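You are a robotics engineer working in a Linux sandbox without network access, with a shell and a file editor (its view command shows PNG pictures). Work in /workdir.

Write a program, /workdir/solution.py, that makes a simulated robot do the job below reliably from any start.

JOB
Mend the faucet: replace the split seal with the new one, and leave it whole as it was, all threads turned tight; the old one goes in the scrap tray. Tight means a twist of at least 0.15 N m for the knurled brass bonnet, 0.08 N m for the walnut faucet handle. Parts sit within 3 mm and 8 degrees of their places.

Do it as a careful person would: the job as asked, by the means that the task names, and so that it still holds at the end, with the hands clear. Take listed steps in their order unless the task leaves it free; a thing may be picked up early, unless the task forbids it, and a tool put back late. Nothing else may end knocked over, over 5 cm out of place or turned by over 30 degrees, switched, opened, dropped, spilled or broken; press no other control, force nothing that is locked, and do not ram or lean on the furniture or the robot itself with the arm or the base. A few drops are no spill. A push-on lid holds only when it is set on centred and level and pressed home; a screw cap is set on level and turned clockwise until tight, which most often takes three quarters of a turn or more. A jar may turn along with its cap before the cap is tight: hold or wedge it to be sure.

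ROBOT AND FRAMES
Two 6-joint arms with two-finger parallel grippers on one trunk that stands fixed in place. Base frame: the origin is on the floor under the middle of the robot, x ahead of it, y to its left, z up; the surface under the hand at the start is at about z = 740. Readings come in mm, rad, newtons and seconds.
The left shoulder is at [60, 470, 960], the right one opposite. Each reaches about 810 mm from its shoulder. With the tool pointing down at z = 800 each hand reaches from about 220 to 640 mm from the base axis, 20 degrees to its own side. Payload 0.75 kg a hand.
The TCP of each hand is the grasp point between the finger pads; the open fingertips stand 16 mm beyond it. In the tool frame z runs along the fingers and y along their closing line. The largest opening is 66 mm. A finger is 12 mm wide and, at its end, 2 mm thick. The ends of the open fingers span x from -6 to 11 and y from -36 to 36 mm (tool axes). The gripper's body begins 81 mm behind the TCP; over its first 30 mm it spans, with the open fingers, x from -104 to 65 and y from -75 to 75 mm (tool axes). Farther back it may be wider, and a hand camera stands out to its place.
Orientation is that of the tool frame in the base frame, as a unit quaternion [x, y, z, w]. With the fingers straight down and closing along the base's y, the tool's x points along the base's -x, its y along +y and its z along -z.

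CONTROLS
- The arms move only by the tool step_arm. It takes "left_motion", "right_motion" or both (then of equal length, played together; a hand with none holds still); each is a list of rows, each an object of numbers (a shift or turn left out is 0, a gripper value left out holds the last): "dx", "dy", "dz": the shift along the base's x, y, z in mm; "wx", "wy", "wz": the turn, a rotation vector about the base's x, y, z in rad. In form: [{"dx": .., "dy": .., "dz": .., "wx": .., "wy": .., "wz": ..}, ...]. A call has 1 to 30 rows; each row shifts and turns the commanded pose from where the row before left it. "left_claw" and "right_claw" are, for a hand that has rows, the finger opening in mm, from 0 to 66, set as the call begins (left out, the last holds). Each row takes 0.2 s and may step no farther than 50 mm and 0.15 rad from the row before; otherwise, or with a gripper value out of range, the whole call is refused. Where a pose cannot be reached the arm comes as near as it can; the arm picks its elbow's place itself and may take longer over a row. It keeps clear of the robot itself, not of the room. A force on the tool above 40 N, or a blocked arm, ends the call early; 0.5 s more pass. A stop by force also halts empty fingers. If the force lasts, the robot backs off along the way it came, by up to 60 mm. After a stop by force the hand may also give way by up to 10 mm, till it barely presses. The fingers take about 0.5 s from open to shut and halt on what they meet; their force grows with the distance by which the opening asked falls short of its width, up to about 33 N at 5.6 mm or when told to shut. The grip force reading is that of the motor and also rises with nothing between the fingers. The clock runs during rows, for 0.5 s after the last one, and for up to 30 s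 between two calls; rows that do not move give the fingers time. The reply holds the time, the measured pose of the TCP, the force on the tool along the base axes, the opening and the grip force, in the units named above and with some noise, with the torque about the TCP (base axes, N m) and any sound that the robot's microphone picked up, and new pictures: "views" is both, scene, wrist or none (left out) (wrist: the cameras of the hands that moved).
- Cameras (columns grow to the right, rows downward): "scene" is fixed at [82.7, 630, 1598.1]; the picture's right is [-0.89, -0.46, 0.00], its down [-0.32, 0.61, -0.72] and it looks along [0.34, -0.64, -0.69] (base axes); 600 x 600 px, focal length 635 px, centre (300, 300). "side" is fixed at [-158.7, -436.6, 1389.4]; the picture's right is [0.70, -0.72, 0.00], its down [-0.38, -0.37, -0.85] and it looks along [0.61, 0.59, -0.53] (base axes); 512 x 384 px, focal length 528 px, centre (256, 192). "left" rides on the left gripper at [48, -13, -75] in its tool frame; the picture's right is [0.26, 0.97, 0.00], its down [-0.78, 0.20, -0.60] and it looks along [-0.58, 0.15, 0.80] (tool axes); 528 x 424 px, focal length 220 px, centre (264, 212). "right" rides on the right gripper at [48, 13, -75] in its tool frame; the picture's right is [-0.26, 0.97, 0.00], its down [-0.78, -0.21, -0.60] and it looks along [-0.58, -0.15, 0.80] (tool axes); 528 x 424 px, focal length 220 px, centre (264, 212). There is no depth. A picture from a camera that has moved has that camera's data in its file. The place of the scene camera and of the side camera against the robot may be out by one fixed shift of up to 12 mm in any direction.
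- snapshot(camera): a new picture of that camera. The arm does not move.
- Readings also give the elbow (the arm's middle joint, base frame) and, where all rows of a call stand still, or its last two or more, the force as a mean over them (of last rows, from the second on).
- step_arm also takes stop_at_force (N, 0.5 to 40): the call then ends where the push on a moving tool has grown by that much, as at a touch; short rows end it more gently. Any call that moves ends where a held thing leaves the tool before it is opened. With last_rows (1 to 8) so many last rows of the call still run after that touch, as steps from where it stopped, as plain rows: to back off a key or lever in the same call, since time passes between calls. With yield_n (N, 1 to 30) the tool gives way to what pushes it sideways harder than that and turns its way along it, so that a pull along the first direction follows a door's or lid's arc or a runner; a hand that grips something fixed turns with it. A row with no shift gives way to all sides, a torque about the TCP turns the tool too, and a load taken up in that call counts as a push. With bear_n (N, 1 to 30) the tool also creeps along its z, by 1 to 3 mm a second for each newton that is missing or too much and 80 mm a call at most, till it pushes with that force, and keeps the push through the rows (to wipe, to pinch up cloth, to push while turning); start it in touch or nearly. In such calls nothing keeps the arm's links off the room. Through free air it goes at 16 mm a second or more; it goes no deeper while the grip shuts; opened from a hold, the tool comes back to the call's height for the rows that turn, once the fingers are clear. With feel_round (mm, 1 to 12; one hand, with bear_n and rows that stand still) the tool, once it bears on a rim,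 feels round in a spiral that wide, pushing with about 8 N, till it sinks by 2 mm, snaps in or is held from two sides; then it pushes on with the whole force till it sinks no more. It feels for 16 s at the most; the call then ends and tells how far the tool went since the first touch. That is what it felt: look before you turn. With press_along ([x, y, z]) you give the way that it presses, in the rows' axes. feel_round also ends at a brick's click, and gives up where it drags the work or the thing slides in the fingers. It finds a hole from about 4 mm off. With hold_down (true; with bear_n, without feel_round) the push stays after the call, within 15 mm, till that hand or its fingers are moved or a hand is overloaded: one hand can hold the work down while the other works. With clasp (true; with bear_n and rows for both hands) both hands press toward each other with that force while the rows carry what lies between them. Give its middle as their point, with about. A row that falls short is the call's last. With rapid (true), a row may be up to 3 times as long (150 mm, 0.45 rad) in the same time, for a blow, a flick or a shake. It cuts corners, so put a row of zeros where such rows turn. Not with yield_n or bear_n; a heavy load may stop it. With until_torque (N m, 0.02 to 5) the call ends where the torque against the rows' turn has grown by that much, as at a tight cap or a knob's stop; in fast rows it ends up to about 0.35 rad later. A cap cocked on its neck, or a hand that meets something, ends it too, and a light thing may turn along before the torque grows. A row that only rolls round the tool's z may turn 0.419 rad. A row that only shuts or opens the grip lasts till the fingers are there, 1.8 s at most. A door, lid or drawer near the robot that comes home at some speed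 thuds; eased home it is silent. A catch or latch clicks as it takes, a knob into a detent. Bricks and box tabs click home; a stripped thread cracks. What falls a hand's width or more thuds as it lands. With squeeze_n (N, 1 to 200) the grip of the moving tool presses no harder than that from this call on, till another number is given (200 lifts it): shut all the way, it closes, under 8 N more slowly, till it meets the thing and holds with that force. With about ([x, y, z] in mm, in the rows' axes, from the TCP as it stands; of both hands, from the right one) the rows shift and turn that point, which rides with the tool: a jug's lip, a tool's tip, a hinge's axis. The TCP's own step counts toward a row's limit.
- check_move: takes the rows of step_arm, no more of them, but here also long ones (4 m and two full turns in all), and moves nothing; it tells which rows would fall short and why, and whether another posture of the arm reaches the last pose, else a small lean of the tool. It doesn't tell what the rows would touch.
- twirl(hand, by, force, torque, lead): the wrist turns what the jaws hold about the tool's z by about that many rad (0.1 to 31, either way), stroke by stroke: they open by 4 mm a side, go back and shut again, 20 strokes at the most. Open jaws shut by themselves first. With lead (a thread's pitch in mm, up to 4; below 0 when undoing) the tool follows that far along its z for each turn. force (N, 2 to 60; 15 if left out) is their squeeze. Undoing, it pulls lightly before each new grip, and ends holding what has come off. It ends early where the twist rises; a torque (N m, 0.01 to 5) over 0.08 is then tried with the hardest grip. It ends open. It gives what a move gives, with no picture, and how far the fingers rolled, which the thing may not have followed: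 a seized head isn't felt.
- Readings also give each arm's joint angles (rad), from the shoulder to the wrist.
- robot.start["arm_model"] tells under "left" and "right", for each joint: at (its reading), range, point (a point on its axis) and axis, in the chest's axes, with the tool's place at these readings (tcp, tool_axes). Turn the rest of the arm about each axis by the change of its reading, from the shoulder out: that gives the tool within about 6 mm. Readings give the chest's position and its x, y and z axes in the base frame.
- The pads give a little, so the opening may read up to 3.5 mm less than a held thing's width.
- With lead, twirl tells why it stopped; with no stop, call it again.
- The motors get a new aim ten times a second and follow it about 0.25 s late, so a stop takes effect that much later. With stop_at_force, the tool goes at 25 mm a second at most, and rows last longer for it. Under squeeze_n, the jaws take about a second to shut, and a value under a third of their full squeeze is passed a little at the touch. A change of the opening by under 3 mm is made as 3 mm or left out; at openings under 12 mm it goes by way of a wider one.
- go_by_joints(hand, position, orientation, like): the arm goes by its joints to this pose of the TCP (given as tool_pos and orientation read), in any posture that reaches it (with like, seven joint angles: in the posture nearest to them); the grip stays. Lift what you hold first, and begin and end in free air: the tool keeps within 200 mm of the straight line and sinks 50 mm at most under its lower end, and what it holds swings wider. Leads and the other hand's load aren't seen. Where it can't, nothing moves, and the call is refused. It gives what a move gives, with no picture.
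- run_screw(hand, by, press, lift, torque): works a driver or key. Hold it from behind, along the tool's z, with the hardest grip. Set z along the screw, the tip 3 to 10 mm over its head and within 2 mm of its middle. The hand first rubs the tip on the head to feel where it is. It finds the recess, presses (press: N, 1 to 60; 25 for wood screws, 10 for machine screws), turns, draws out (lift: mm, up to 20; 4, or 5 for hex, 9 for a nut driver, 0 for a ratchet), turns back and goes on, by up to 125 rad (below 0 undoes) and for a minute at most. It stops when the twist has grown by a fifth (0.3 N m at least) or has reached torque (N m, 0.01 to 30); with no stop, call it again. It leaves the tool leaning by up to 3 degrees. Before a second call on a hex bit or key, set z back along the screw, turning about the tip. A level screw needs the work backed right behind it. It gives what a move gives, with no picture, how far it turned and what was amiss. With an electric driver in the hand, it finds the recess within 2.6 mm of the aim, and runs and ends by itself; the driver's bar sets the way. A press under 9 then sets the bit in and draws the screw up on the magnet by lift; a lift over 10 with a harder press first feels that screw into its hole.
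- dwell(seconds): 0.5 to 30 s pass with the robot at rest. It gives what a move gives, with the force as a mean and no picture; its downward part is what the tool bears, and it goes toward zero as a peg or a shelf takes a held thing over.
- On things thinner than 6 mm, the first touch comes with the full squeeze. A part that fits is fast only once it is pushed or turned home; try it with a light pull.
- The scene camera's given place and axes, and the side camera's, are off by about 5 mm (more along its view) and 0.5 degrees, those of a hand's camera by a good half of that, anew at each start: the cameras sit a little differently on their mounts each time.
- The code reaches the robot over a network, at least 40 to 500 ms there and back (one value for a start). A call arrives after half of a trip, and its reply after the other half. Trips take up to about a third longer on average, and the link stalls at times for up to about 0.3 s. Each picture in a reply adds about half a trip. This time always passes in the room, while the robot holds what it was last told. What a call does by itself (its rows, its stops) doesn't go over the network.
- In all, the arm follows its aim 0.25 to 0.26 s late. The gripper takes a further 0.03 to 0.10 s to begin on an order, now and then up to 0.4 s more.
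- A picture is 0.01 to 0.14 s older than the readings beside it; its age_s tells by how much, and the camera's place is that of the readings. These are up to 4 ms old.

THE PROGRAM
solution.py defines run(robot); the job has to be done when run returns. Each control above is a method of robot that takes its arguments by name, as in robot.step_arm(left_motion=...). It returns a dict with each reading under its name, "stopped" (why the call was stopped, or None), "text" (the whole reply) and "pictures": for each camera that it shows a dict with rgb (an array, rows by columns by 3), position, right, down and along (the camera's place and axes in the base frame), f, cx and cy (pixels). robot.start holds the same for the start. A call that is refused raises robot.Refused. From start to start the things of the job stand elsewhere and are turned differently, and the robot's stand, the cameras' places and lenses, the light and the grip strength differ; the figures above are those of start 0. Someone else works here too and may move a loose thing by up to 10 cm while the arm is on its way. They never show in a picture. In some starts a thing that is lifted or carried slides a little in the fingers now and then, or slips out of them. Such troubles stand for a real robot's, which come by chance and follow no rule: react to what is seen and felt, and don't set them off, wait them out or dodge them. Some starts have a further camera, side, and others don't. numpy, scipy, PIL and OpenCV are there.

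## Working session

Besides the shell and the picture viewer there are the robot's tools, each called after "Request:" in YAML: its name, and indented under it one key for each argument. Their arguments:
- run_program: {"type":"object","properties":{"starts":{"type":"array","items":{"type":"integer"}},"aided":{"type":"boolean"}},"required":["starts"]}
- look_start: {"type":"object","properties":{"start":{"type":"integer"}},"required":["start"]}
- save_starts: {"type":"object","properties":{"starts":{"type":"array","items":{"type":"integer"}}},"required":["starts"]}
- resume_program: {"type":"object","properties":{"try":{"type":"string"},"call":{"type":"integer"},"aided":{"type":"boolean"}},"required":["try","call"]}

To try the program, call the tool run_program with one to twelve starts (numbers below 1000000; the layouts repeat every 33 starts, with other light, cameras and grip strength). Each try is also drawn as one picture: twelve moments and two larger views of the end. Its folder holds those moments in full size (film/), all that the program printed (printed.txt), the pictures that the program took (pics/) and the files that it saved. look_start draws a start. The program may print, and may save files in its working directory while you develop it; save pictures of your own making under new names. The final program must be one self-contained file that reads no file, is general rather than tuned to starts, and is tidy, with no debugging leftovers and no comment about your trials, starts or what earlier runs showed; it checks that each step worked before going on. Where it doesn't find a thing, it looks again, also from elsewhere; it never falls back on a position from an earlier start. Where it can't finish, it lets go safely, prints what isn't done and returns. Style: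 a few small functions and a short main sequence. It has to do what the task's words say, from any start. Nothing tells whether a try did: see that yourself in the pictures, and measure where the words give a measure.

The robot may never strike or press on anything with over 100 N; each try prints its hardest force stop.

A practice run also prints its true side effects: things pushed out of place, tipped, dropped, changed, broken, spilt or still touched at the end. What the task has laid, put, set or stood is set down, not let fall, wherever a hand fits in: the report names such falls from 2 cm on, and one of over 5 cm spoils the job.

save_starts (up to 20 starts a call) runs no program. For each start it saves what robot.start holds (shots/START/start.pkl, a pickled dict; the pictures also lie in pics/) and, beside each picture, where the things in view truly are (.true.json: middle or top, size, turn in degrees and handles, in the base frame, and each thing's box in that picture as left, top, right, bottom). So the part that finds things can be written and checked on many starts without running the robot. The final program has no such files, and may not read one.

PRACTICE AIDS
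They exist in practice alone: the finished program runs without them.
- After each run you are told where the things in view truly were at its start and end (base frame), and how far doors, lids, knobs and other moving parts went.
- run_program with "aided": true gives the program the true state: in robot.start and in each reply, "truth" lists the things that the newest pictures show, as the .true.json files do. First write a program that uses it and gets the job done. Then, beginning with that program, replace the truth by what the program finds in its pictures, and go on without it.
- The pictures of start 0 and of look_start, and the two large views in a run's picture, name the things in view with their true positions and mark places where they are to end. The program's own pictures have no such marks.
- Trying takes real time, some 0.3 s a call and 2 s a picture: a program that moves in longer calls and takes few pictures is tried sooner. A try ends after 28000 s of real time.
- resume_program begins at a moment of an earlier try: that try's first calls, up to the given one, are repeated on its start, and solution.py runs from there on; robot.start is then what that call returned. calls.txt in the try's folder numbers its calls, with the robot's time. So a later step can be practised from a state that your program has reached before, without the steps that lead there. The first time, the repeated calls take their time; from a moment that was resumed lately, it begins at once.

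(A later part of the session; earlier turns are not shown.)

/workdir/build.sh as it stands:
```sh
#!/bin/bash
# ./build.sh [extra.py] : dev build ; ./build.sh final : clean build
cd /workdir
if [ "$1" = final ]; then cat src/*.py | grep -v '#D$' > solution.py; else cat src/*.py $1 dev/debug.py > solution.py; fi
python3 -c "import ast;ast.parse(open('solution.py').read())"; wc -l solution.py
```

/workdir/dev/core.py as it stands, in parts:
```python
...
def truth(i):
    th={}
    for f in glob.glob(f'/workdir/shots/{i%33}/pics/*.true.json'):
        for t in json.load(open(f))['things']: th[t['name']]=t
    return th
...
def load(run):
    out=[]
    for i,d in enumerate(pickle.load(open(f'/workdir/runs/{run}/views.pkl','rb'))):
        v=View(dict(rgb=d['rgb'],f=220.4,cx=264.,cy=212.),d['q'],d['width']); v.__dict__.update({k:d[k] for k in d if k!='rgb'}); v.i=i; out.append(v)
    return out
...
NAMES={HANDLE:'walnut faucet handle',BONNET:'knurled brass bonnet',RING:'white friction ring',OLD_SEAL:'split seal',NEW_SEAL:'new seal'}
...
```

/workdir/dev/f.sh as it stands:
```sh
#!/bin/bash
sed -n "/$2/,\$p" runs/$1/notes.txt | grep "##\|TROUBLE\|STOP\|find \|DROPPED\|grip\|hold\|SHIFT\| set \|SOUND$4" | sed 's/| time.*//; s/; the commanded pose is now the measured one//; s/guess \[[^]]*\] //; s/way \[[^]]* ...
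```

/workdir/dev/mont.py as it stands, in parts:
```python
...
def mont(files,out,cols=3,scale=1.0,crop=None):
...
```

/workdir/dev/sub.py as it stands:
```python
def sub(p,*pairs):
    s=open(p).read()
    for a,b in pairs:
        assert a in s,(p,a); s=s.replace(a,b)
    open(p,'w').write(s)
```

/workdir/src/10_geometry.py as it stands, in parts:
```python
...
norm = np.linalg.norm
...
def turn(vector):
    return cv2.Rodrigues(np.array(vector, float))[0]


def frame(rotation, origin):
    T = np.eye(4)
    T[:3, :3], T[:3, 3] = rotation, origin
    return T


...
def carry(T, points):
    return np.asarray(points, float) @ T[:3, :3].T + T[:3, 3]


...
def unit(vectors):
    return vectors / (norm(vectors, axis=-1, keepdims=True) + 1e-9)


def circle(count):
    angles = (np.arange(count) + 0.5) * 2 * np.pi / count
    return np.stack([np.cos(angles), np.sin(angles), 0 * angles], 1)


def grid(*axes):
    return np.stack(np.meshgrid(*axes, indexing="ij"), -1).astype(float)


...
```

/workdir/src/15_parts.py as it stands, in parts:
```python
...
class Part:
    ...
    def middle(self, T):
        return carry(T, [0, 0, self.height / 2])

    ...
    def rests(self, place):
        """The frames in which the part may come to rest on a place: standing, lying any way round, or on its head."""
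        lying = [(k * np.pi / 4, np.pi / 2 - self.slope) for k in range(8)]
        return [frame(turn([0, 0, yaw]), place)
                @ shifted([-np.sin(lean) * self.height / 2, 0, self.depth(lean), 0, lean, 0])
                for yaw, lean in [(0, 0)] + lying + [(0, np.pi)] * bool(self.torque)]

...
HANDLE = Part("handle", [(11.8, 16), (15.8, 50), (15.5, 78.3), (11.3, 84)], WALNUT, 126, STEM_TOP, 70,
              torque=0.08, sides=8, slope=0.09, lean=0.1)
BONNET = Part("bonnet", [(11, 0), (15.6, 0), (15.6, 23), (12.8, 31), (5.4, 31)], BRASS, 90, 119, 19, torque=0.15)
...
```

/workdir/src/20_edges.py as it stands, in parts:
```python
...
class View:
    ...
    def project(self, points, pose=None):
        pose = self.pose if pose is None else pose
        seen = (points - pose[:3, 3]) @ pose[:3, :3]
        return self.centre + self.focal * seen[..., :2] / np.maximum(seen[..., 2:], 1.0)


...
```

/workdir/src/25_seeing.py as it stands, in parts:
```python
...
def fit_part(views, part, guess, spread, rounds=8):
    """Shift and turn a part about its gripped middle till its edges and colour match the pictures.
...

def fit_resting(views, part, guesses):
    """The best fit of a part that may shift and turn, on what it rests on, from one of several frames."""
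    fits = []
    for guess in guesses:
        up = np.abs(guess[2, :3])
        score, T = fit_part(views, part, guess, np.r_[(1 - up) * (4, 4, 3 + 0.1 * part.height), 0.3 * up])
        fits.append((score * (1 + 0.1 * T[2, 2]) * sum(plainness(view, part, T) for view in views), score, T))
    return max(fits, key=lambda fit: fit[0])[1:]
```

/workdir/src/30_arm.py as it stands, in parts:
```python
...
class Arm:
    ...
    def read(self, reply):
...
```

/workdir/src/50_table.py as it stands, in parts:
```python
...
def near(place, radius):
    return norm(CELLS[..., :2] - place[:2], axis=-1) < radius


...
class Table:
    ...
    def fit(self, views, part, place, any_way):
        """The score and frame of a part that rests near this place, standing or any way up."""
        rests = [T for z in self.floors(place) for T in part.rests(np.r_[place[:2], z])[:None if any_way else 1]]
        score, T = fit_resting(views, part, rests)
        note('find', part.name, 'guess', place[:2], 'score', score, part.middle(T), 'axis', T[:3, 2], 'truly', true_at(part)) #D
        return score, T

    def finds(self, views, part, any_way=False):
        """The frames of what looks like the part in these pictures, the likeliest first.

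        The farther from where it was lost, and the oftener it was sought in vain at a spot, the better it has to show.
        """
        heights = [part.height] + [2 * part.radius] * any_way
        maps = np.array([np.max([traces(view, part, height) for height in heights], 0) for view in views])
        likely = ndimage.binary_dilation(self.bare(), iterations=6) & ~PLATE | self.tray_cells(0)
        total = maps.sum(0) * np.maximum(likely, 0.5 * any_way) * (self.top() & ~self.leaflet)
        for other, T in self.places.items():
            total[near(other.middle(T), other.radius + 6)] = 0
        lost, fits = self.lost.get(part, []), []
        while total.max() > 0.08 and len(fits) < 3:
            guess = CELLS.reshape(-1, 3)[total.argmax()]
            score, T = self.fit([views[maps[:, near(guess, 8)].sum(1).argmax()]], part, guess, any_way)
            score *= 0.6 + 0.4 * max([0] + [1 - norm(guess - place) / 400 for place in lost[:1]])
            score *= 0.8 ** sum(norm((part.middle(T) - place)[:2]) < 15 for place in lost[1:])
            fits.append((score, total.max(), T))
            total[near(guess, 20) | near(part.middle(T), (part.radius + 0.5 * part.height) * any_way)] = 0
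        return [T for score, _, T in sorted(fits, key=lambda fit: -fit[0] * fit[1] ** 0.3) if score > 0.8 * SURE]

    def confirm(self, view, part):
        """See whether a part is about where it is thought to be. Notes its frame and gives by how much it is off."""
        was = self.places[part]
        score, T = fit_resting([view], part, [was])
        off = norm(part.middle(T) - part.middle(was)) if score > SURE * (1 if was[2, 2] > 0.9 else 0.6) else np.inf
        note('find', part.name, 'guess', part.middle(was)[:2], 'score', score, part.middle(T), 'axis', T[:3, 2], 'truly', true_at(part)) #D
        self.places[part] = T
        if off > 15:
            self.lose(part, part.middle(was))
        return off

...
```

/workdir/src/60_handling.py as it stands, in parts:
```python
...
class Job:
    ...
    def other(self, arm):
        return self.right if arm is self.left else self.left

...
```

```bash
cd /workdir && dev/f.sh 032_start88 'pick friction ring' 70 | tail -45; grep -n "view" runs/032_start88/notes.txt | awk '$0~/seek friction|examine friction|pick friction/' | head -30; cat dev/mont.py; cat dev/an34.py | head -30
```

```text
534 find friction ring score 0.58 [-41.7 171.6 9.7] axis [-0.6 -0.8 0. ] truly [93. 294. 0.]
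534 find friction ring score 0.24 [51.5 -190.9 9.7] axis [-0.1 1. 0. ] truly [93. 294. 0.]
534 find friction ring score 0.26 [50.1 -228. 4. ] axis [0. 0. 1.] truly [93. 294. 0.]
534 ## examine friction ring t=974
540 find friction ring score 0.40 [-46.1 165.7 9.7] axis [-0. 1. 0.] truly [93. 294. 0.]
540 TROUBLE no hand gets at the friction ring truly [93. 294. 0.]
543 ## seek friction ring t=998
546 find friction ring score 0.63 [-41.7 171.9 9.7] axis [-0.7 -0.7 0. ] truly [93. 294. 0.]
546 find friction ring score 0.60 [118.5 -81.1 9.7] axis [-0.4 -0.9 0. ] truly [93. 294. 0.]
546 find friction ring score 0.23 [52.5 -181. 9.7] axis [0.1 -1. 0. ] truly [93. 294. 0.]
547 ## examine friction ring t=1012
552 find friction ring score 0.60 [-38.3 168.1 9.7] axis [-0.6 0.8 0. ] truly [93. 294. 0.] (old)
552 find friction ring score 0.30 [-11.1 -229.8 4. ] axis [0. 0. 1.] truly [93. 294. 0.] (old)
552 find friction ring score 0.18 [75.2 -227. 9.7] axis [-0.9 -0.5 0. ] truly [93. 294. 0.] (old)
555 find friction ring score 0.66 [91.6 294.3 9.7] axis [-0.7 -0.7 0. ] truly [93. 294. 0.]
555 find friction ring score 0.66 [-44.4 164.8 9.7] axis [0.8 -0.6 0. ] truly [93. 294. 0.]
555 find friction ring score 0.69 [245.1 -147.8 9.7] axis [-0.7 -0.7 0. ] truly [93. 294. 0.]
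555 ## examine friction ring t=1030
561 find friction ring score 0.70 [92.9 293.3 4. ] axis [0. 0. 1.] truly [93. 294. 0.]
561 ## pick friction ring t=1050
564 find friction ring score 0.70 [93.1 293.6 4. ] axis [0. 0. 1.] truly [93. 294. 0.]
572 find friction ring score 0.68 [92.8 293.4 4. ] axis [0. 0. 1.] truly [93. 294. 0.]
573 grip friction ring point [6.6 -0. 19.7] upright 0.36 truly [93. 294. 0.]
575 hold friction ring 0.53 [0.5 -0.1 0.5] at [92.3 293.7 29.2] truly [92. 294. 29.]
575 ## put friction ring t=1069
578 hold friction ring 0.64 [0.2 0.3 -0.7] at [-0.7 -1.1 154.2] truly [-1. -1. 154.]
583 hold friction ring 0.61 [0.3 0.2 -0.2] at [0.1 -0.4 145. ] truly [0. 0. 145.] tilt 1
598 ## on friction ring t=1104
599 ## pick bonnet t=1104
602 find bonnet score 0.59 [-66.4 95.2 15.6] axis [1. 0.2 0. ] truly [-66. 96. -6.] tilt 90
616 find bonnet score 0.60 [-66.6 95. 15.6] axis [1. 0.2 0. ] truly [-66. 96. -6.] tilt 90
617 grip bonnet point [15.4 -0. 15.9] upright 0.98 truly [-67. 96. -7.] tilt 90
619 hold bonnet 0.53 [0.3 -0.1 0.1] at [-81.7 92.2 43.6] truly [-66. 96. 22.] tilt 90
619 ## set bonnet t=1132
622 view 77 set bonnet
622 hold bonnet 0.51 [0.2 0.2 0. ] at [-99.4 63.3 110.6] truly [-107. 59. 97.] tilt 39
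624 view 78 set bonnet
624 hold bonnet 0.57 [0. 0.2 0.2] at [-99.4 63.5 31.7] truly [-100. 64. 29.] tilt 7
629 set bonnet [-98. 63.6 1.7 -1.7 0.9] upright 0.98 truly [-99. 64. -1.] tilt 6
633 view 79 set bonnet
633 find bonnet score 0.55 [-98.6 63.2 15.5] axis [0. 0. 1.] truly [-98. 64. 0.]
633 ## seek bonnet t=1160
636 find bonnet score 0.65 [-98.3 63.9 15.5] axis [0. 0. 1.] truly [-98. 64. 0.]
636 ## examine bonnet t=1169
641 find bonnet score 0.57 [-98.4 63.5 15.5] axis [0. 0. 1.] truly [-98. 64. 0.]
534:492 view 50 pick friction ring
542:498 view 51 seek friction ring
549:501 view 52 examine friction ring
551:504 view 53 examine friction ring
559:510 view 54 seek friction ring
566:513 view 55 examine friction ring
568:516 view 56 examine friction ring
576:522 view 57 seek friction ring
583:525 view 58 examine friction ring
585:528 view 59 examine friction ring
593:534 view 60 seek friction ring
600:537 view 61 examine friction ring
602:540 view 62 examine friction ring
610:546 view 63 seek friction ring
620:552 view 64 examine friction ring
626:555 view 65 examine friction ring
633:558 view 66 examine friction ring
635:561 view 67 examine friction ring
640:564 view 68 pick friction ring
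645:572 view 69 pick friction ring
650:575 view 70 pick friction ring
import sys,cv2,numpy as np,glob,os
def mont(files,out,cols=3,scale=1.0,crop=None):
    ims=[]
    for f in files:
        im=cv2.imread(f) if isinstance(f,str) else f
        if crop: im=im[crop[1]:crop[3],crop[0]:crop[2]]
        im=cv2.resize(im,None,fx=scale,fy=scale,interpolation=cv2.INTER_CUBIC if scale>1 else cv2.INTER_AREA)
        if isinstance(f,str): cv2.putText(im,os.path.basename(f)[:-4],(3,14),0,.5,(0,255,0),1)
        ims.append(im)
    h=max(i.shape[0] for i in ims); w=max(i.shape[1] for i in ims)
    ims=[cv2.copyMakeBorder(i,0,h-i.shape[0],0,w-i.shape[1],0) for i in ims]
    while len(ims)%cols: ims.append(ims[0]*0)
    cv2.imwrite(out,np.vstack([np.hstack(ims[r:r+cols]) for r in range(0,len(ims),cols)]))
if __name__=='__main__':
    import argparse
    p=argparse.ArgumentParser(); p.add_argument('files',nargs='+'); p.add_argument('-o',default='v/a.png'); p.add_argument('-c',type=int,default=3); p.add_argument('-s',type=float,default=1); p.add_argument('--crop',type=int,nargs=4)
    a=p.parse_args(); mont(a.files,a.o,a.c,a.s,a.crop)
# which handovers are feasible for a handle held lying
from core import *
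import time
class R:
    def __init__(s,i): s.start=pickle.load(open(f'/workdir/shots/{i%33}/start.pkl','rb'))
part={'h':HANDLE,'b':BONNET}[sys.argv[1]]
for run in sys.argv[2:]:
    V=load(run); F0=V[-1].F0; arms=[Arm(R(int(run[9:])),h) for h in ('left','right')]
    for a in arms: a.base=frame(np.eye(3),-F0)
    t=Table([v for v in V if v.tag=='survey' and v.hand=='left'],arms[0].shoulder()); del t.stem[HANDLE]
    arm=arms[0]; ob=t.obstacles(); out=[]; tilts=[stance(arm,part)[0]]
    for tilt,lean in [(.12,-1.48),(-.5,-1.48),(-.6,-1.48),(.7,1.48),(.5,1.48),(.12,1.48)]:
        lean=np.sign(lean)*(np.pi/2-part.slope)
        arm.held,arm.point,arm.upright=part,part.point(tilt,lean),tilt-lean; t0=time.time(); r='none'
        for k,(spot,leaves,takes) in enumerate(handovers(t,arm,arm,tilts)):
            a=plan(arm,leaves,ob,part.opening); b=a and plan(arm,takes,ob,part.opening)
            if b: r='%d %s'%(k,'stand' if k<36 else 'lie' if k<36+162 else 'ANY'); break
        out.append('%.2f: %s %.0fs'%(arm.upright,r,time.time()-t0))
    print(run,F0[:2],' | '.join(out),flush=True)
```

```bash
cd /workdir && cat > dev/an35.py <<'E'
from core import *
V=load('032_start88'); W=load('032_start86'); 
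ims=[V[i].rgb[...,::-1].copy() for i in (50,51,52)]
for i,im in zip((50,51,52),ims):
    for p,c in (((-42,170,10),(0,0,255)),((93,294,4),(0,255,0))):
        cv2.circle(im,tuple(map(int,V[i].project(np.array(p,float)))),14,c,1)
k=[v.i for v in W if v.call in (518,526,543)]
ims+=[W[i].rgb[...,::-1].copy() for i in k[:3]]
mont(ims,'v/a.png',3)
E
python3 dev/an35.py
```

```text
(no output)
```

View /workdir/v/a.png

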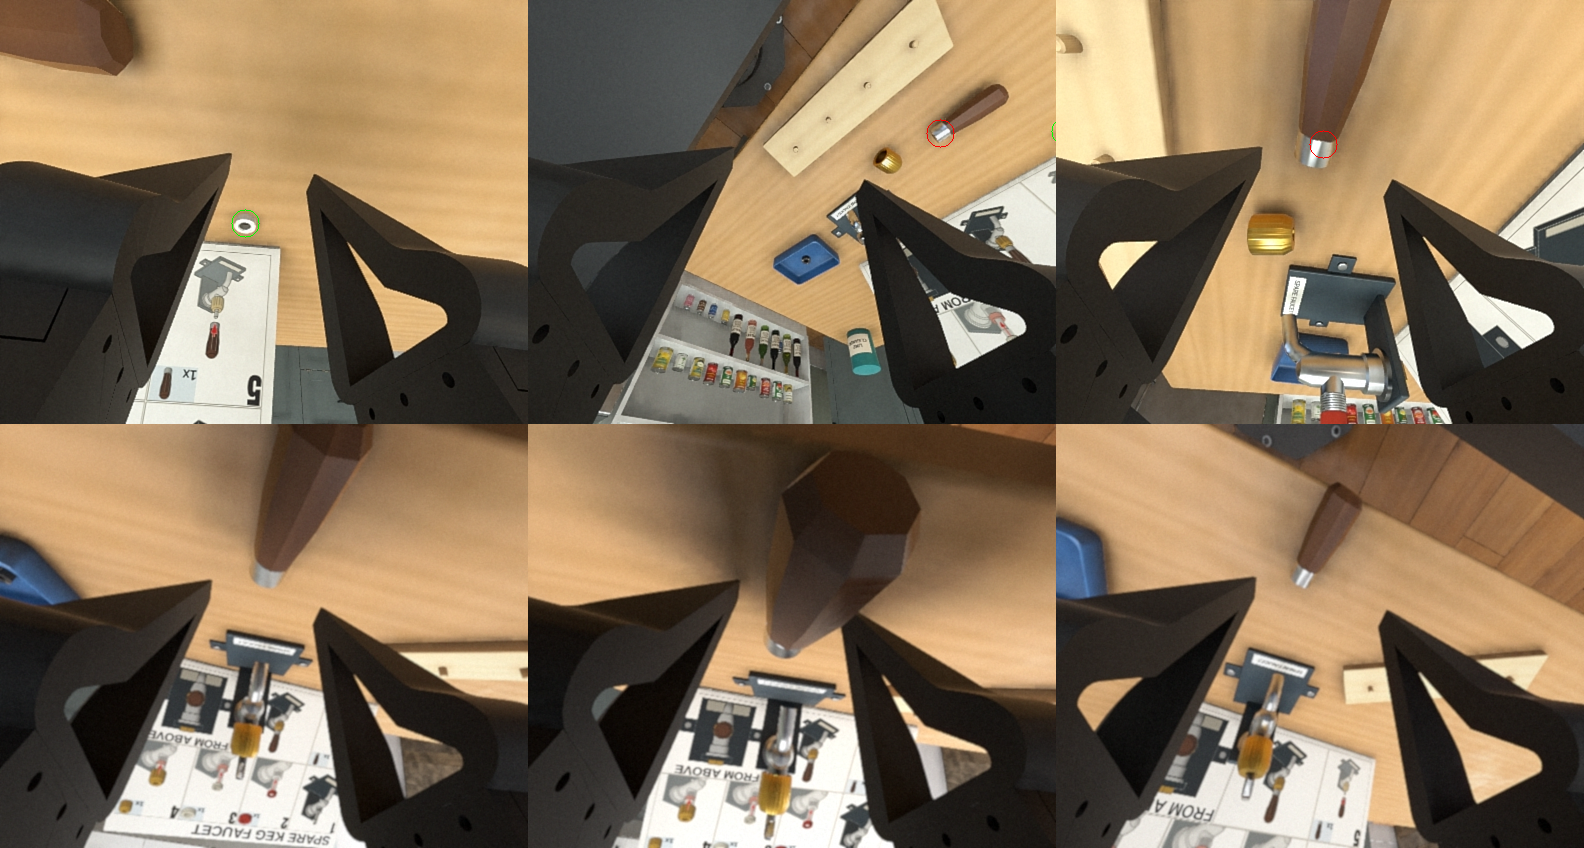

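```bash
cd /workdir && cat > dev/an36.py <<'E'
# close-up confirm of lying parts: free vs held along the axis
from core import *
import re,os
for run in sorted(os.listdir('/workdir/runs')):
    if run[:3] not in ('028','029','031','032') or not os.path.exists(f'/workdir/runs/{run}/views.pkl'): continue
    L=open(f'/workdir/runs/{run}/notes.txt').read().split('\n'); V=None; last={}; tagx=''; n=0
    for l in L:
        if '##' in l: tagx=l
        m=re.search(r'find (handle|bonnet) .*score ([\d.]+) \[([^]]*)\] axis \[([^]]*)\]',l)
        if m and 'examine' in tagx: last[m[1]]=[np.array(m[k].split(),float) for k in (3,4)]
        if 'grip' in l: last={}
        m=re.search(r'view (\d+) pick (handle|bonnet)',l)
        if m and m[2] in last and abs(last[m[2]][1][2])<.5 and n<6:
            V=V or load(run); v=V[int(m[1])]; part=HANDLE if m[2]=='handle' else BONNET; mid,ax=last[m[2]]; n+=1
            t=v.truth[NAMES[part]]; c=np.array(t['centre'])-v.F0
            T=part.rests(np.zeros(3))[1]; T=frame(turn([0,0,np.arctan2(ax[1],ax[0])]),[0,0,0])@T; T[:3,3]+=mid-part.middle(T)
            out=[]; up=np.abs(T[2,:3])
            for al in (3+.1*part.height,1.0,0):
                s,U=fit_part([v],part,T,np.r_[(1-up)*(4,4,al),.3*up]); d=(part.middle(U)-c); a=unit(U[:3,2]*[1,1,0])
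                g=carry(U,[0,0,part.level])-carry(T,[0,0,part.level])
                out.append('%.2f al %5.1f lat %5.1f g%4.1f'%(s,d@a,np.cross(a,d)[2],norm(g)))
            print(run[:3],run[9:],m[2][0],m[1],' | '.join(out),flush=True)
E
timeout 550 python3 dev/an36.py
```

```text
029 35 b 78 0.63 al   0.3 lat   0.1 g 0.6 | 0.63 al   0.3 lat   0.2 g 0.6 | 0.60 al  -0.1 lat   0.1 g 0.3
029 35 b 79 0.59 al  -0.5 lat  -0.1 g 0.4 | 0.59 al  -0.5 lat  -0.1 g 0.4 | 0.58 al  -0.1 lat   0.2 g 0.4
029 35 h 102 0.59 al  -0.1 lat  -0.7 g 0.7 | 0.59 al  -0.1 lat  -0.7 g 0.7 | 0.59 al   0.0 lat  -0.7 g 0.7
029 35 h 103 0.47 al   0.3 lat  -0.9 g 0.9 | 0.48 al   0.3 lat  -1.0 g 0.9 | 0.47 al   0.0 lat  -0.9 g 0.9
029 35 h 117 0.60 al   0.4 lat   0.6 g 0.4 | 0.60 al   0.5 lat   0.5 g 0.4 | 0.60 al   0.7 lat   0.4 g 0.2
029 35 h 118 0.53 al   0.2 lat   0.6 g 0.5 | 0.54 al   0.2 lat   0.6 g 0.5 | 0.53 al   0.7 lat   0.6 g 0.0
029 39 b 67 0.61 al  -0.4 lat  -0.3 g 0.2 | 0.61 al  -0.4 lat  -0.3 g 0.2 | 0.61 al  -0.4 lat  -0.3 g 0.2
029 39 b 68 0.59 al  -0.1 lat  -0.2 g 0.3 | 0.59 al  -0.1 lat  -0.2 g 0.3 | 0.57 al  -0.4 lat  -0.3 g 0.1
029 43 b 71 0.59 al  -0.5 lat  -0.5 g 0.6 | 0.59 al  -0.4 lat  -0.4 g 0.5 | 0.57 al   0.0 lat  -0.4 g 0.1
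029 43 b 72 0.53 al  -0.3 lat  -0.1 g 0.4 | 0.53 al  -0.3 lat  -0.1 g 0.4 | 0.52 al   0.0 lat  -0.1 g 0.5
029 46 h 69 0.28 al -15.1 lat  -1.9 g14.8 | 0.27 al  -0.4 lat  -0.7 g 0.7 | 0.27 al  -0.3 lat  -0.8 g 0.8
029 46 h 73 0.27 al -14.6 lat  -1.6 g14.5 | 0.25 al  -0.1 lat  -0.6 g 0.7 | 0.25 al  -0.1 lat  -0.7 g 0.7
029 46 h 77 0.27 al   0.1 lat  -0.8 g 1.3 | 0.28 al   0.1 lat  -0.9 g 1.2 | 0.26 al  -0.3 lat  -0.8 g 0.9
029 46 h 97 0.62 al  -0.2 lat  -1.1 g 1.3 | 0.62 al  -0.2 lat  -1.1 g 1.3 | 0.55 al  -0.7 lat  -1.1 g 1.3
029 46 h 98 0.44 al  -0.1 lat  -1.0 g 1.4 | 0.45 al  -0.1 lat  -1.0 g 1.3 | 0.40 al  -0.7 lat  -1.0 g 1.3
029 46 h 106 0.59 al   0.8 lat  -0.5 g 1.2 | 0.59 al   0.8 lat  -0.4 g 1.2 | 0.56 al   0.2 lat  -0.4 g 1.1
029 51 b 66 0.56 al  -0.6 lat   0.1 g 0.5 | 0.56 al  -0.5 lat   0.0 g 0.5 | 0.55 al  -0.1 lat  -0.0 g 0.0
029 51 b 67 0.55 al  -0.6 lat   0.3 g 0.6 | 0.55 al  -0.5 lat   0.3 g 0.6 | 0.54 al  -0.1 lat   0.2 g 0.4
031 77 h 66 0.40 al   1.2 lat  -0.3 g 1.1 | 0.41 al   1.1 lat  -0.3 g 0.9 | 0.40 al   0.8 lat  -0.2 g 0.7
031 77 h 67 0.42 al   2.5 lat  -0.1 g 2.1 | 0.42 al   2.2 lat  -0.1 g 1.7 | 0.38 al   0.8 lat  -0.0 g 0.9
031 77 h 75 0.38 al   0.6 lat  -0.4 g 0.7 | 0.38 al   0.6 lat  -0.4 g 0.9 | 0.38 al   0.4 lat  -0.4 g 0.8
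031 77 h 76 0.40 al   1.5 lat   0.4 g 1.2 | 0.38 al   1.1 lat   0.3 g 0.8 | 0.38 al   0.3 lat   0.4 g 0.2
031 77 h 84 0.38 al   0.8 lat   0.3 g 1.5 | 0.37 al   0.8 lat  -0.1 g 0.6 | 0.37 al   1.0 lat  -0.1 g 0.5
031 77 h 85 0.38 al   0.7 lat   0.4 g 1.1 | 0.38 al   0.5 lat   0.3 g 0.8 | 0.37 al   1.0 lat   0.1 g 0.7
031 78 b 83 0.43 al  -1.2 lat  -0.7 g 2.0 | 0.43 al  -0.9 lat  -0.7 g 1.7 | 0.36 al   0.7 lat  -0.1 g 0.3
031 78 b 84 0.44 al  -2.0 lat  -0.8 g 2.7 | 0.44 al  -0.7 lat  -0.7 g 1.5 | 0.41 al   0.7 lat  -0.7 g 0.3
031 78 b 112 0.59 al  -0.4 lat  -0.7 g 0.9 | 0.59 al  -0.4 lat  -0.7 g 0.9 | 0.55 al   0.3 lat  -0.8 g 0.5
031 78 b 113 0.58 al  -0.2 lat  -0.9 g 0.9 | 0.58 al  -0.2 lat  -1.0 g 0.9 | 0.55 al   0.3 lat  -1.0 g 0.7
031 78 b 121 0.59 al   0.3 lat  -0.0 g 0.2 | 0.59 al   0.4 lat   0.0 g 0.2 | 0.59 al   0.4 lat   0.0 g 0.2
031 78 b 122 0.53 al   1.3 lat   0.0 g 0.9 | 0.53 al   1.3 lat   0.1 g 0.9 | 0.44 al   0.4 lat  -0.3 g 0.3
031 79 b 71 0.60 al   0.3 lat   0.5 g 0.2 | 0.60 al   0.3 lat   0.5 g 0.2 | 0.59 al   0.4 lat   0.5 g 0.2
031 79 b 72 0.49 al   3.0 lat   0.1 g 2.6 | 0.49 al   1.3 lat   0.1 g 1.0 | 0.44 al   0.4 lat  -0.3 g 0.7
031 79 b 80 0.60 al   0.5 lat   0.6 g 0.3 | 0.60 al   0.5 lat   0.4 g 0.1 | 0.61 al   0.5 lat   0.4 g 0.1
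031 79 b 81 0.49 al   1.5 lat   0.8 g 1.0 | 0.49 al   1.4 lat   0.8 g 0.9 | 0.44 al   0.6 lat   2.1 g 2.1
031 79 b 89 0.60 al   0.2 lat   0.3 g 0.8 | 0.60 al   0.4 lat   0.3 g 0.7 | 0.55 al   1.0 lat   0.3 g 0.1
031 79 b 90 0.59 al   0.4 lat   0.7 g 0.7 | 0.59 al   0.5 lat   0.7 g 0.6 | 0.54 al   1.0 lat   0.7 g 0.3
032 82 h 79 0.58 al   0.6 lat  -0.9 g 1.9 | 0.58 al   0.5 lat  -1.0 g 1.9 | 0.57 al   0.3 lat  -1.0 g 1.9
032 82 h 80 0.56 al   0.4 lat  -0.7 g 1.5 | 0.56 al   0.4 lat  -0.6 g 1.5 | 0.56 al   0.3 lat  -0.6 g 1.6
032 84 h 80 0.52 al   1.1 lat  -0.2 g 1.5 | 0.53 al   0.8 lat  -0.2 g 1.3 | 0.49 al  -0.1 lat  -0.2 g 0.7
032 84 h 81 0.42 al   0.9 lat  -1.1 g 1.0 | 0.42 al   0.4 lat  -0.9 g 0.6 | 0.41 al  -0.1 lat  -1.1 g 0.2
032 86 h 73 0.25 al -13.5 lat  -0.5 g14.4 | 0.24 al   0.7 lat   1.0 g 0.6 | 0.23 al   0.7 lat   0.9 g 0.5
032 86 h 74 0.28 al  -8.7 lat   1.5 g 9.5 | 0.27 al   0.7 lat   0.4 g 1.0 | 0.27 al   0.7 lat   0.5 g 0.9
032 86 h 75 0.20 al -18.4 lat   0.0 g19.3 | 0.18 al   1.3 lat   1.2 g 1.1 | 0.17 al   0.7 lat   1.2 g 1.0
032 86 h 76 0.25 al -13.8 lat   2.3 g14.7 | 0.18 al   1.3 lat   1.3 g 1.8 | 0.18 al   0.8 lat   1.2 g 1.9
032 86 h 77 0.18 al -33.3 lat   0.1 g34.2 | 0.13 al   0.7 lat   1.0 g 0.1 | 0.13 al   0.7 lat   1.1 g 0.1
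032 86 h 81 0.25 al -12.5 lat  -0.2 g13.3 | 0.23 al   1.0 lat   1.0 g 0.6 | 0.22 al   0.7 lat   1.0 g 0.6
```

```bash
cd /workdir && cp -r src old/src_run032 && python3 - <<'E'
import sys; sys.path.insert(0,'dev')
from sub import sub
sub('src/25_seeing.py',
('''def fit_resting(views, part, guesses):
    """The best fit of a part that may shift and turn, on what it rests on, from one of several frames."""
''','''def fit_resting(views, part, guesses, along):
    """The best fit of a part that may shift and turn, on what it rests on, from one of several frames.

    A lying part may be so far from them along its axis.
    """
'''),
('(4, 4, 3 + 0.1 * part.height)','(4, 4, along)'))
sub('src/50_table.py',
('fit_resting(views, part, rests)','fit_resting(views, part, rests, 3 + 0.1 * part.height)'),
('fit_resting([view], part, [was])','fit_resting([view], part, [was], 1.0)'),
('''            total[near(other.middle(T), other.radius + 6)] = 0
''','''            for place in carry(T, grid([0], [0], np.linspace(0, other.height, 6)).reshape(-1, 3)):
                total[near(place, other.radius + 6)] = 0
'''))
E
grep -n "fit_resting" -r src dev/mock.py; timeout 570 python3 dev/mock.py 0 4 20 22 2>&1 | tail -6
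```

```text
src/25_seeing.py:86:def fit_resting(views, part, guesses, along):
src/50_table.py:132:        score, T = fit_resting(views, part, rests, 3 + 0.1 * part.height)
src/50_table.py:161:        score, T = fit_resting([view], part, [was], 1.0)
0 [470. 110.] 340 5s 
4 [470.  60.] 423 5s 
20 [470. 210.] 317 6s 
22 [470.  60.] 424 7s 
```

```bash
cd /workdir && python3 - <<'E'
import sys; sys.path.insert(0,'dev')
from sub import sub
sub('src/50_table.py',
('carry(T, grid([0], [0], np.linspace(0, other.height, 6)).reshape(-1, 3))','np.linspace(T[:3, 3], carry(T, [0, 0, other.height]), 6)'))
E
timeout 300 python3 dev/mock.py 3 2>&1 | tail -2; ./build.sh final; grep -n "note(\|tag(\|true_at\|keep(\|#D\|_STATE\|_tb" solution.py; python3 -m pyflakes solution.py 2>/dev/null
```

```text
('move', 'l', array([-110. ,  340.1,  300. ,    0. ,    0. ])) 
3 [370.  60.] 346 8s 
1485 solution.py
```

Request:
run_program:
  starts: [100,101,102,103,104,105,106,107,108,109,110,111]

```text
start 100: the program ran to its end; ended at 1003 s after 638 calls; force stops 0; side effects: none; picture: runs/033_start100/film.png
truly, at the start (base frame, mm): new seal middle [325.0, -98.0, 744.0], turned -137.0 degrees; knurled brass bonnet middle [420.0, 110.0, 845.0], turned -90.0 degrees; walnut faucet handle middle [420.0, 110.0, 908.0], turned -90.0 degrees; scrap top [449.0, -130.0, 744.0], turned 75.0 degrees; scrap tray middle [449.0, -130.0, 753.0], turned 75.0 degrees; peg board middle [336.0, 338.0, 751.0], turned -56.0 degrees
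truly, at the end (base frame, mm): new seal middle [420.0, 110.0, 844.0], turned -166.0 degrees; knurled brass bonnet middle [420.0, 110.0, 846.0], turned 170.0 degrees; walnut faucet handle middle [420.0, 110.0, 908.0], turned -162.0 degrees; split seal middle [450.0, -132.0, 748.0], turned -119.0 degrees; scrap top [449.0, -129.0, 744.0], turned 75.0 degrees; peg board middle [336.0, 338.0, 751.0], turned -56.0 degrees
Trouble: the split seal is not where it was
The faucet is mended.

start 101: the program ran to its end; ended at 1140 s after 635 calls; force stops 0; side effects: none; picture: runs/033_start101/film.png
truly, at the start (base frame, mm): new seal middle [396.0, -78.0, 744.0], turned -167.0 degrees; knurled brass bonnet middle [370.0, 60.0, 845.0], turned -90.0 degrees; walnut faucet handle middle [370.0, 60.0, 908.0], turned -90.0 degrees; scrap top [357.0, -187.0, 744.0], turned -20.0 degrees; scrap tray middle [357.0, -187.0, 753.0], turned -20.0 degrees; peg board middle [318.0, 272.0, 751.0], turned -57.0 degrees; leaflet middle [589.0, 88.0, 873.0], turned -93.0 degrees
truly, at the end (base frame, mm): new seal middle [369.0, 60.0, 845.0], turned 169.0 degrees; knurled brass bonnet middle [370.0, 60.0, 846.0], turned -164.0 degrees; walnut faucet handle middle [370.0, 60.0, 909.0], turned -163.0 degrees; split seal middle [356.0, -192.0, 748.0], turned -63.0 degrees; scrap top [358.0, -186.0, 744.0], turned -20.0 degrees; peg board middle [318.0, 272.0, 751.0], turned -57.0 degrees; scrap tray middle [358.0, -186.0, 753.0], turned -20.0 degrees
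The faucet is mended.

start 102: the program ran to its end; ended at 1220 s after 656 calls; force stops 0; side effects: none; picture: runs/033_start102/film.png
truly, at the start (base frame, mm): new seal middle [279.0, -37.0, 744.0], turned -103.0 degrees; knurled brass bonnet middle [370.0, 60.0, 845.0], turned -90.0 degrees; walnut faucet handle middle [370.0, 60.0, 908.0], turned -90.0 degrees; scrap top [371.0, -173.0, 744.0], turned 35.0 degrees; scrap tray middle [371.0, -173.0, 753.0], turned 35.0 degrees; leaflet middle [585.0, 152.0, 873.0], turned -86.0 degrees; peg board middle [328.0, 342.0, 751.0], turned -110.0 degrees
truly, at the end (base frame, mm): new seal middle [370.0, 60.0, 845.0], turned 51.0 degrees; knurled brass bonnet middle [370.0, 60.0, 846.0], turned 2.0 degrees; walnut faucet handle middle [370.0, 60.0, 908.0], turned -164.0 degrees; scrap top [372.0, -173.0, 744.0], turned 35.0 degrees; peg board middle [328.0, 342.0, 751.0], turned -110.0 degrees; scrap tray middle [372.0, -173.0, 753.0], turned 35.0 degrees
Trouble: the new seal is not where it was
The faucet is mended.

start 103: the program ran to its end; ended at 1316 s after 932 calls; force stops 0; side effects: none; picture: runs/033_start103/film.png
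truly, at the start (base frame, mm): new seal middle [357.0, -34.0, 744.0], turned 86.0 degrees; knurled brass bonnet middle [470.0, 60.0, 845.0], turned -90.0 degrees; walnut faucet handle middle [470.0, 60.0, 908.0], turned -90.0 degrees; scrap top [526.0, -135.0, 744.0], turned -131.0 degrees; peg board middle [414.0, 261.0, 751.0], turned -62.0 degrees; scrap tray middle [526.0, -135.0, 753.0], turned -131.0 degrees
truly, at the end (base frame, mm): new seal middle [470.0, 60.0, 844.0], turned 29.0 degrees; knurled brass bonnet middle [470.0, 60.0, 846.0], turned -79.0 degrees; walnut faucet handle middle [470.0, 60.0, 909.0], turned -106.0 degrees; split seal middle [527.0, -143.0, 748.0], turned -144.0 degrees; scrap top [526.0, -135.0, 744.0], turned -131.0 degrees; peg board middle [414.0, 261.0, 751.0], turned -62.0 degrees
The faucet is mended.

start 104: the program ran to its end; ended at 1276 s after 867 calls; force stops 0; side effects: none; picture: runs/033_start104/film.png
truly, at the start (base frame, mm): new seal middle [318.0, -31.0, 744.0], turned -159.0 degrees; knurled brass bonnet middle [470.0, 60.0, 845.0], turned -90.0 degrees; walnut faucet handle middle [470.0, 60.0, 908.0], turned -90.0 degrees; scrap top [487.0, -87.0, 744.0], turned -75.0 degrees; scrap tray middle [487.0, -87.0, 753.0], turned -75.0 degrees
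truly, at the end (base frame, mm): knurled brass bonnet middle [470.0, 60.0, 846.0], turned -88.0 degrees; walnut faucet handle middle [470.0, 60.0, 908.0], turned -107.0 degrees; split seal middle [492.0, -97.0, 748.0], turned -84.0 degrees; scrap top [488.0, -86.0, 744.0], turned -75.0 degrees; peg board middle [442.0, 291.0, 751.0], turned -110.0 degrees
The faucet is mended.

start 105: the program ran to its end; ended at 1142 s after 636 calls; force stops 0; side effects: none; picture: runs/033_start105/film.png
truly, at the start (base frame, mm): new seal middle [278.0, -106.0, 744.0], turned -47.0 degrees; knurled brass bonnet middle [370.0, 60.0, 845.0], turned -90.0 degrees; walnut faucet handle middle [370.0, 60.0, 908.0], turned -90.0 degrees; scrap top [385.0, -91.0, 744.0], turned 134.0 degrees; scrap tray middle [385.0, -91.0, 753.0], turned 134.0 degrees; peg board middle [313.0, 290.0, 751.0], turned -118.0 degrees
truly, at the end (base frame, mm): new seal middle [371.0, 59.0, 845.0], turned 51.0 degrees; knurled brass bonnet middle [370.0, 60.0, 846.0], turned -12.0 degrees; walnut faucet handle middle [370.0, 60.0, 908.0], turned -168.0 degrees; split seal middle [381.0, -85.0, 748.0], turned -138.0 degrees; scrap top [385.0, -91.0, 744.0], turned 134.0 degrees; peg board middle [313.0, 290.0, 751.0], turned -118.0 degrees
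The faucet is mended.

start 106: the program ran to its end; ended at 1098 s after 671 calls; force stops 0; side effects: none; picture: runs/033_start106/film.png
truly, at the start (base frame, mm): new seal middle [520.0, 38.0, 744.0], turned -139.0 degrees; knurled brass bonnet middle [420.0, 110.0, 845.0], turned -90.0 degrees; walnut faucet handle middle [420.0, 110.0, 908.0], turned -90.0 degrees; scrap top [422.0, -133.0, 744.0], turned -109.0 degrees; scrap tray middle [422.0, -133.0, 753.0], turned -109.0 degrees; peg board middle [385.0, 352.0, 751.0], turned -73.0 degrees
truly, at the end (base frame, mm): knurled brass bonnet middle [420.0, 110.0, 846.0], turned -11.0 degrees; walnut faucet handle middle [420.0, 110.0, 908.0], turned -177.0 degrees; split seal middle [426.0, -133.0, 748.0], turned 177.0 degrees; scrap top [423.0, -133.0, 744.0], turned -109.0 degrees; peg board middle [385.0, 352.0, 751.0], turned -73.0 degrees; scrap tray middle [423.0, -133.0, 753.0], turned -109.0 degrees
Trouble: the split seal is not where it was
The faucet is mended.

start 107: the program ran to its end; ended at 954 s after 617 calls; force stops 0; side effects: none; picture: runs/033_start107/film.png
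truly, at the start (base frame, mm): new seal middle [362.0, -53.0, 744.0], turned -179.0 degrees; knurled brass bonnet middle [470.0, 160.0, 845.0], turned -90.0 degrees; walnut faucet handle middle [470.0, 160.0, 908.0], turned -90.0 degrees; scrap top [450.0, 18.0, 744.0], turned -176.0 degrees; peg board middle [300.0, 384.0, 751.0], turned -91.0 degrees; scrap tray middle [450.0, 18.0, 753.0], turned -176.0 degrees
truly, at the end (base frame, mm): new seal middle [470.0, 160.0, 845.0], turned -113.0 degrees; knurled brass bonnet middle [470.0, 160.0, 846.0], turned -179.0 degrees; walnut faucet handle middle [470.0, 160.0, 908.0], turned -167.0 degrees; split seal middle [455.0, 16.0, 748.0], turned -135.0 degrees; scrap top [455.0, 18.0, 744.0], turned -176.0 degrees; peg board middle [300.0, 384.0, 751.0], turned -91.0 degrees
Trouble: the left arm was stopped (stopped in row 3 (left hand): the held thing left the tool; the commanded pose is now the measured one)
The faucet is mended.

start 108: the program ran to its end; ended at 1028 s after 573 calls; force stops 0; side effects: none; picture: runs/033_start108/film.png
truly, at the start (base frame, mm): new seal middle [348.0, 183.0, 744.0], turned -139.0 degrees; knurled brass bonnet middle [470.0, 210.0, 845.0], turned -90.0 degrees; walnut faucet handle middle [470.0, 210.0, 908.0], turned -90.0 degrees; scrap top [392.0, 63.0, 744.0], turned -96.0 degrees; peg board middle [336.0, 393.0, 751.0], turned -68.0 degrees; leaflet middle [665.0, 293.0, 873.0], turned -92.0 degrees
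truly, at the end (base frame, mm): new seal middle [470.0, 209.0, 844.0], turned -88.0 degrees; knurled brass bonnet middle [470.0, 210.0, 846.0], turned -163.0 degrees; walnut faucet handle middle [470.0, 210.0, 908.0], turned -164.0 degrees; split seal middle [392.0, 56.0, 748.0], turned -65.0 degrees; scrap top [393.0, 62.0, 744.0], turned -96.0 degrees; peg board middle [336.0, 393.0, 751.0], turned -68.0 degrees
Trouble: the friction ring is not where it was
The faucet is mended.

start 109: the program ran to its end; ended at 925 s after 599 calls; force stops 0; side effects: none; picture: runs/033_start109/film.png
truly, at the start (base frame, mm): new seal middle [223.0, -75.0, 744.0], turned 153.0 degrees; knurled brass bonnet middle [370.0, 60.0, 845.0], turned -90.0 degrees; walnut faucet handle middle [370.0, 60.0, 908.0], turned -90.0 degrees; scrap top [403.0, -183.0, 744.0], turned 106.0 degrees; scrap tray middle [403.0, -183.0, 753.0], turned 106.0 degrees; peg board middle [318.0, 309.0, 751.0], turned -116.0 degrees
truly, at the end (base frame, mm): new seal middle [369.0, 60.0, 845.0], turned -102.0 degrees; knurled brass bonnet middle [370.0, 60.0, 846.0], turned -147.0 degrees; walnut faucet handle middle [370.0, 60.0, 908.0], turned -177.0 degrees; scrap top [403.0, -183.0, 744.0], turned 106.0 degrees; peg board middle [318.0, 309.0, 751.0], turned -116.0 degrees; scrap tray middle [403.0, -183.0, 753.0], turned 106.0 degrees
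The faucet is mended.

start 110: the program ran to its end; ended at 1412 s after 922 calls; force stops 0; side effects: none; picture: runs/033_start110/film.png
truly, at the start (base frame, mm): new seal middle [326.0, -15.0, 744.0], turned 55.0 degrees; knurled brass bonnet middle [470.0, 60.0, 845.0], turned -90.0 degrees; walnut faucet handle middle [470.0, 60.0, 908.0], turned -90.0 degrees; scrap top [465.0, -192.0, 744.0], turned -3.0 degrees; peg board middle [337.0, 201.0, 751.0], turned -106.0 degrees; scrap tray middle [465.0, -192.0, 753.0], turned -3.0 degrees
truly, at the end (base frame, mm): new seal middle [470.0, 59.0, 844.0], turned 68.0 degrees; knurled brass bonnet middle [470.0, 60.0, 846.0], turned -96.0 degrees; walnut faucet handle middle [470.0, 60.0, 908.0], turned -103.0 degrees; split seal middle [467.0, -200.0, 748.0], turned -44.0 degrees; scrap top [466.0, -191.0, 744.0], turned -3.0 degrees; peg board middle [337.0, 201.0, 751.0], turned -106.0 degrees; scrap tray middle [466.0, -191.0, 753.0], turned -3.0 degrees
The faucet is mended.

start 111: the program ran to its end; ended at 1471 s after 943 calls; force stops 0; side effects: none; picture: runs/033_start111/film.png
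truly, at the start (base frame, mm): new seal middle [443.0, -84.0, 744.0], turned 145.0 degrees; knurled brass bonnet middle [420.0, 10.0, 845.0], turned -90.0 degrees; walnut faucet handle middle [420.0, 10.0, 908.0], turned -90.0 degrees; scrap top [414.0, -234.0, 744.0], turned -101.0 degrees; scrap tray middle [414.0, -234.0, 753.0], turned -101.0 degrees; peg board middle [335.0, 217.0, 751.0], turned -66.0 degrees; leaflet middle [612.0, 41.0, 873.0], turned -91.0 degrees
truly, at the end (base frame, mm): new seal middle [420.0, 10.0, 844.0], turned -38.0 degrees; knurled brass bonnet middle [420.0, 10.0, 846.0], turned -60.0 degrees; walnut faucet handle middle [420.0, 10.0, 908.0], turned -113.0 degrees; split seal middle [410.0, -252.0, 753.0], turned 170.0 degrees; scrap top [419.0, -214.0, 744.0], turned -96.0 degrees; peg board middle [335.0, 217.0, 751.0], turned -66.0 degrees; scrap tray middle [419.0, -214.0, 753.0], turned -96.0 degrees
The faucet is mended.
```

```bash
cd /workdir; cp -r src old/src_run033; ls runs/033_start111 runs/033_start111/film; ls runs/033_start111/pics | grep png | tr '\n' ' '; head -5 runs/033_start111/calls.txt | cut -c1-250
```

```text
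runs/033_start111:
calls.txt
film
film.png
pics
printed.txt
solution.py

runs/033_start111/film:
00_0s.png
01_53s.png
02_92s.png
03_147s.png
04_236s.png
05_331s.png
06_517s.png
07_672s.png
08_832s.png
09_1033s.png
10_1207s.png
11_1471s.png
000_left.png 000_right.png 000_scene.png 000_side.png 004_left.png 007_left.png 009_left.png 012_left.png 014_left.png 017_left.png 019_left.png 022_left.png 026_left.png 1005_left.png 181_left.png 184_left.png 186_left.png 195_left.png 199_left.png 351_left.png 354_left.png 356_left.png 368_left.png 371_left.png 387_left.png 389_left.png 391_left.png 401_left.png 404_left.png 429_left.png 431_left.png 433_left.png 443_left.png 447_right.png 449_right.png 451_right.png 453_right.png 455_right.png 457_right.png 459_right.png 462_right.png 471_right.png 474_right.png 476_right.png 478_right.png 488_right.png 489_right.png 493_right.png 496_right.png 499_right.png 503_right.png 512_right.png 515_right.png 518_right.png 520_right.png 530_right.png 535_left.png 549_left.png 552_left.png 554_left.png 568_left.png 588_left.png 591_left.png 602_left.png 605_left.png 608_left.png 631_left.png 647_left.png 651_left.png 668_left.png 671_left.png 673_left.png 684_left.png 813_left.png 816_left.png 827_left.png 830_left.png 832_left.png 856_left.png 1 1.8 s go_by_joints
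2 3.5 s go_by_joints
3 4.7 s step_arm
4 4.9 s snapshot
5 8.7 s step_arm
```

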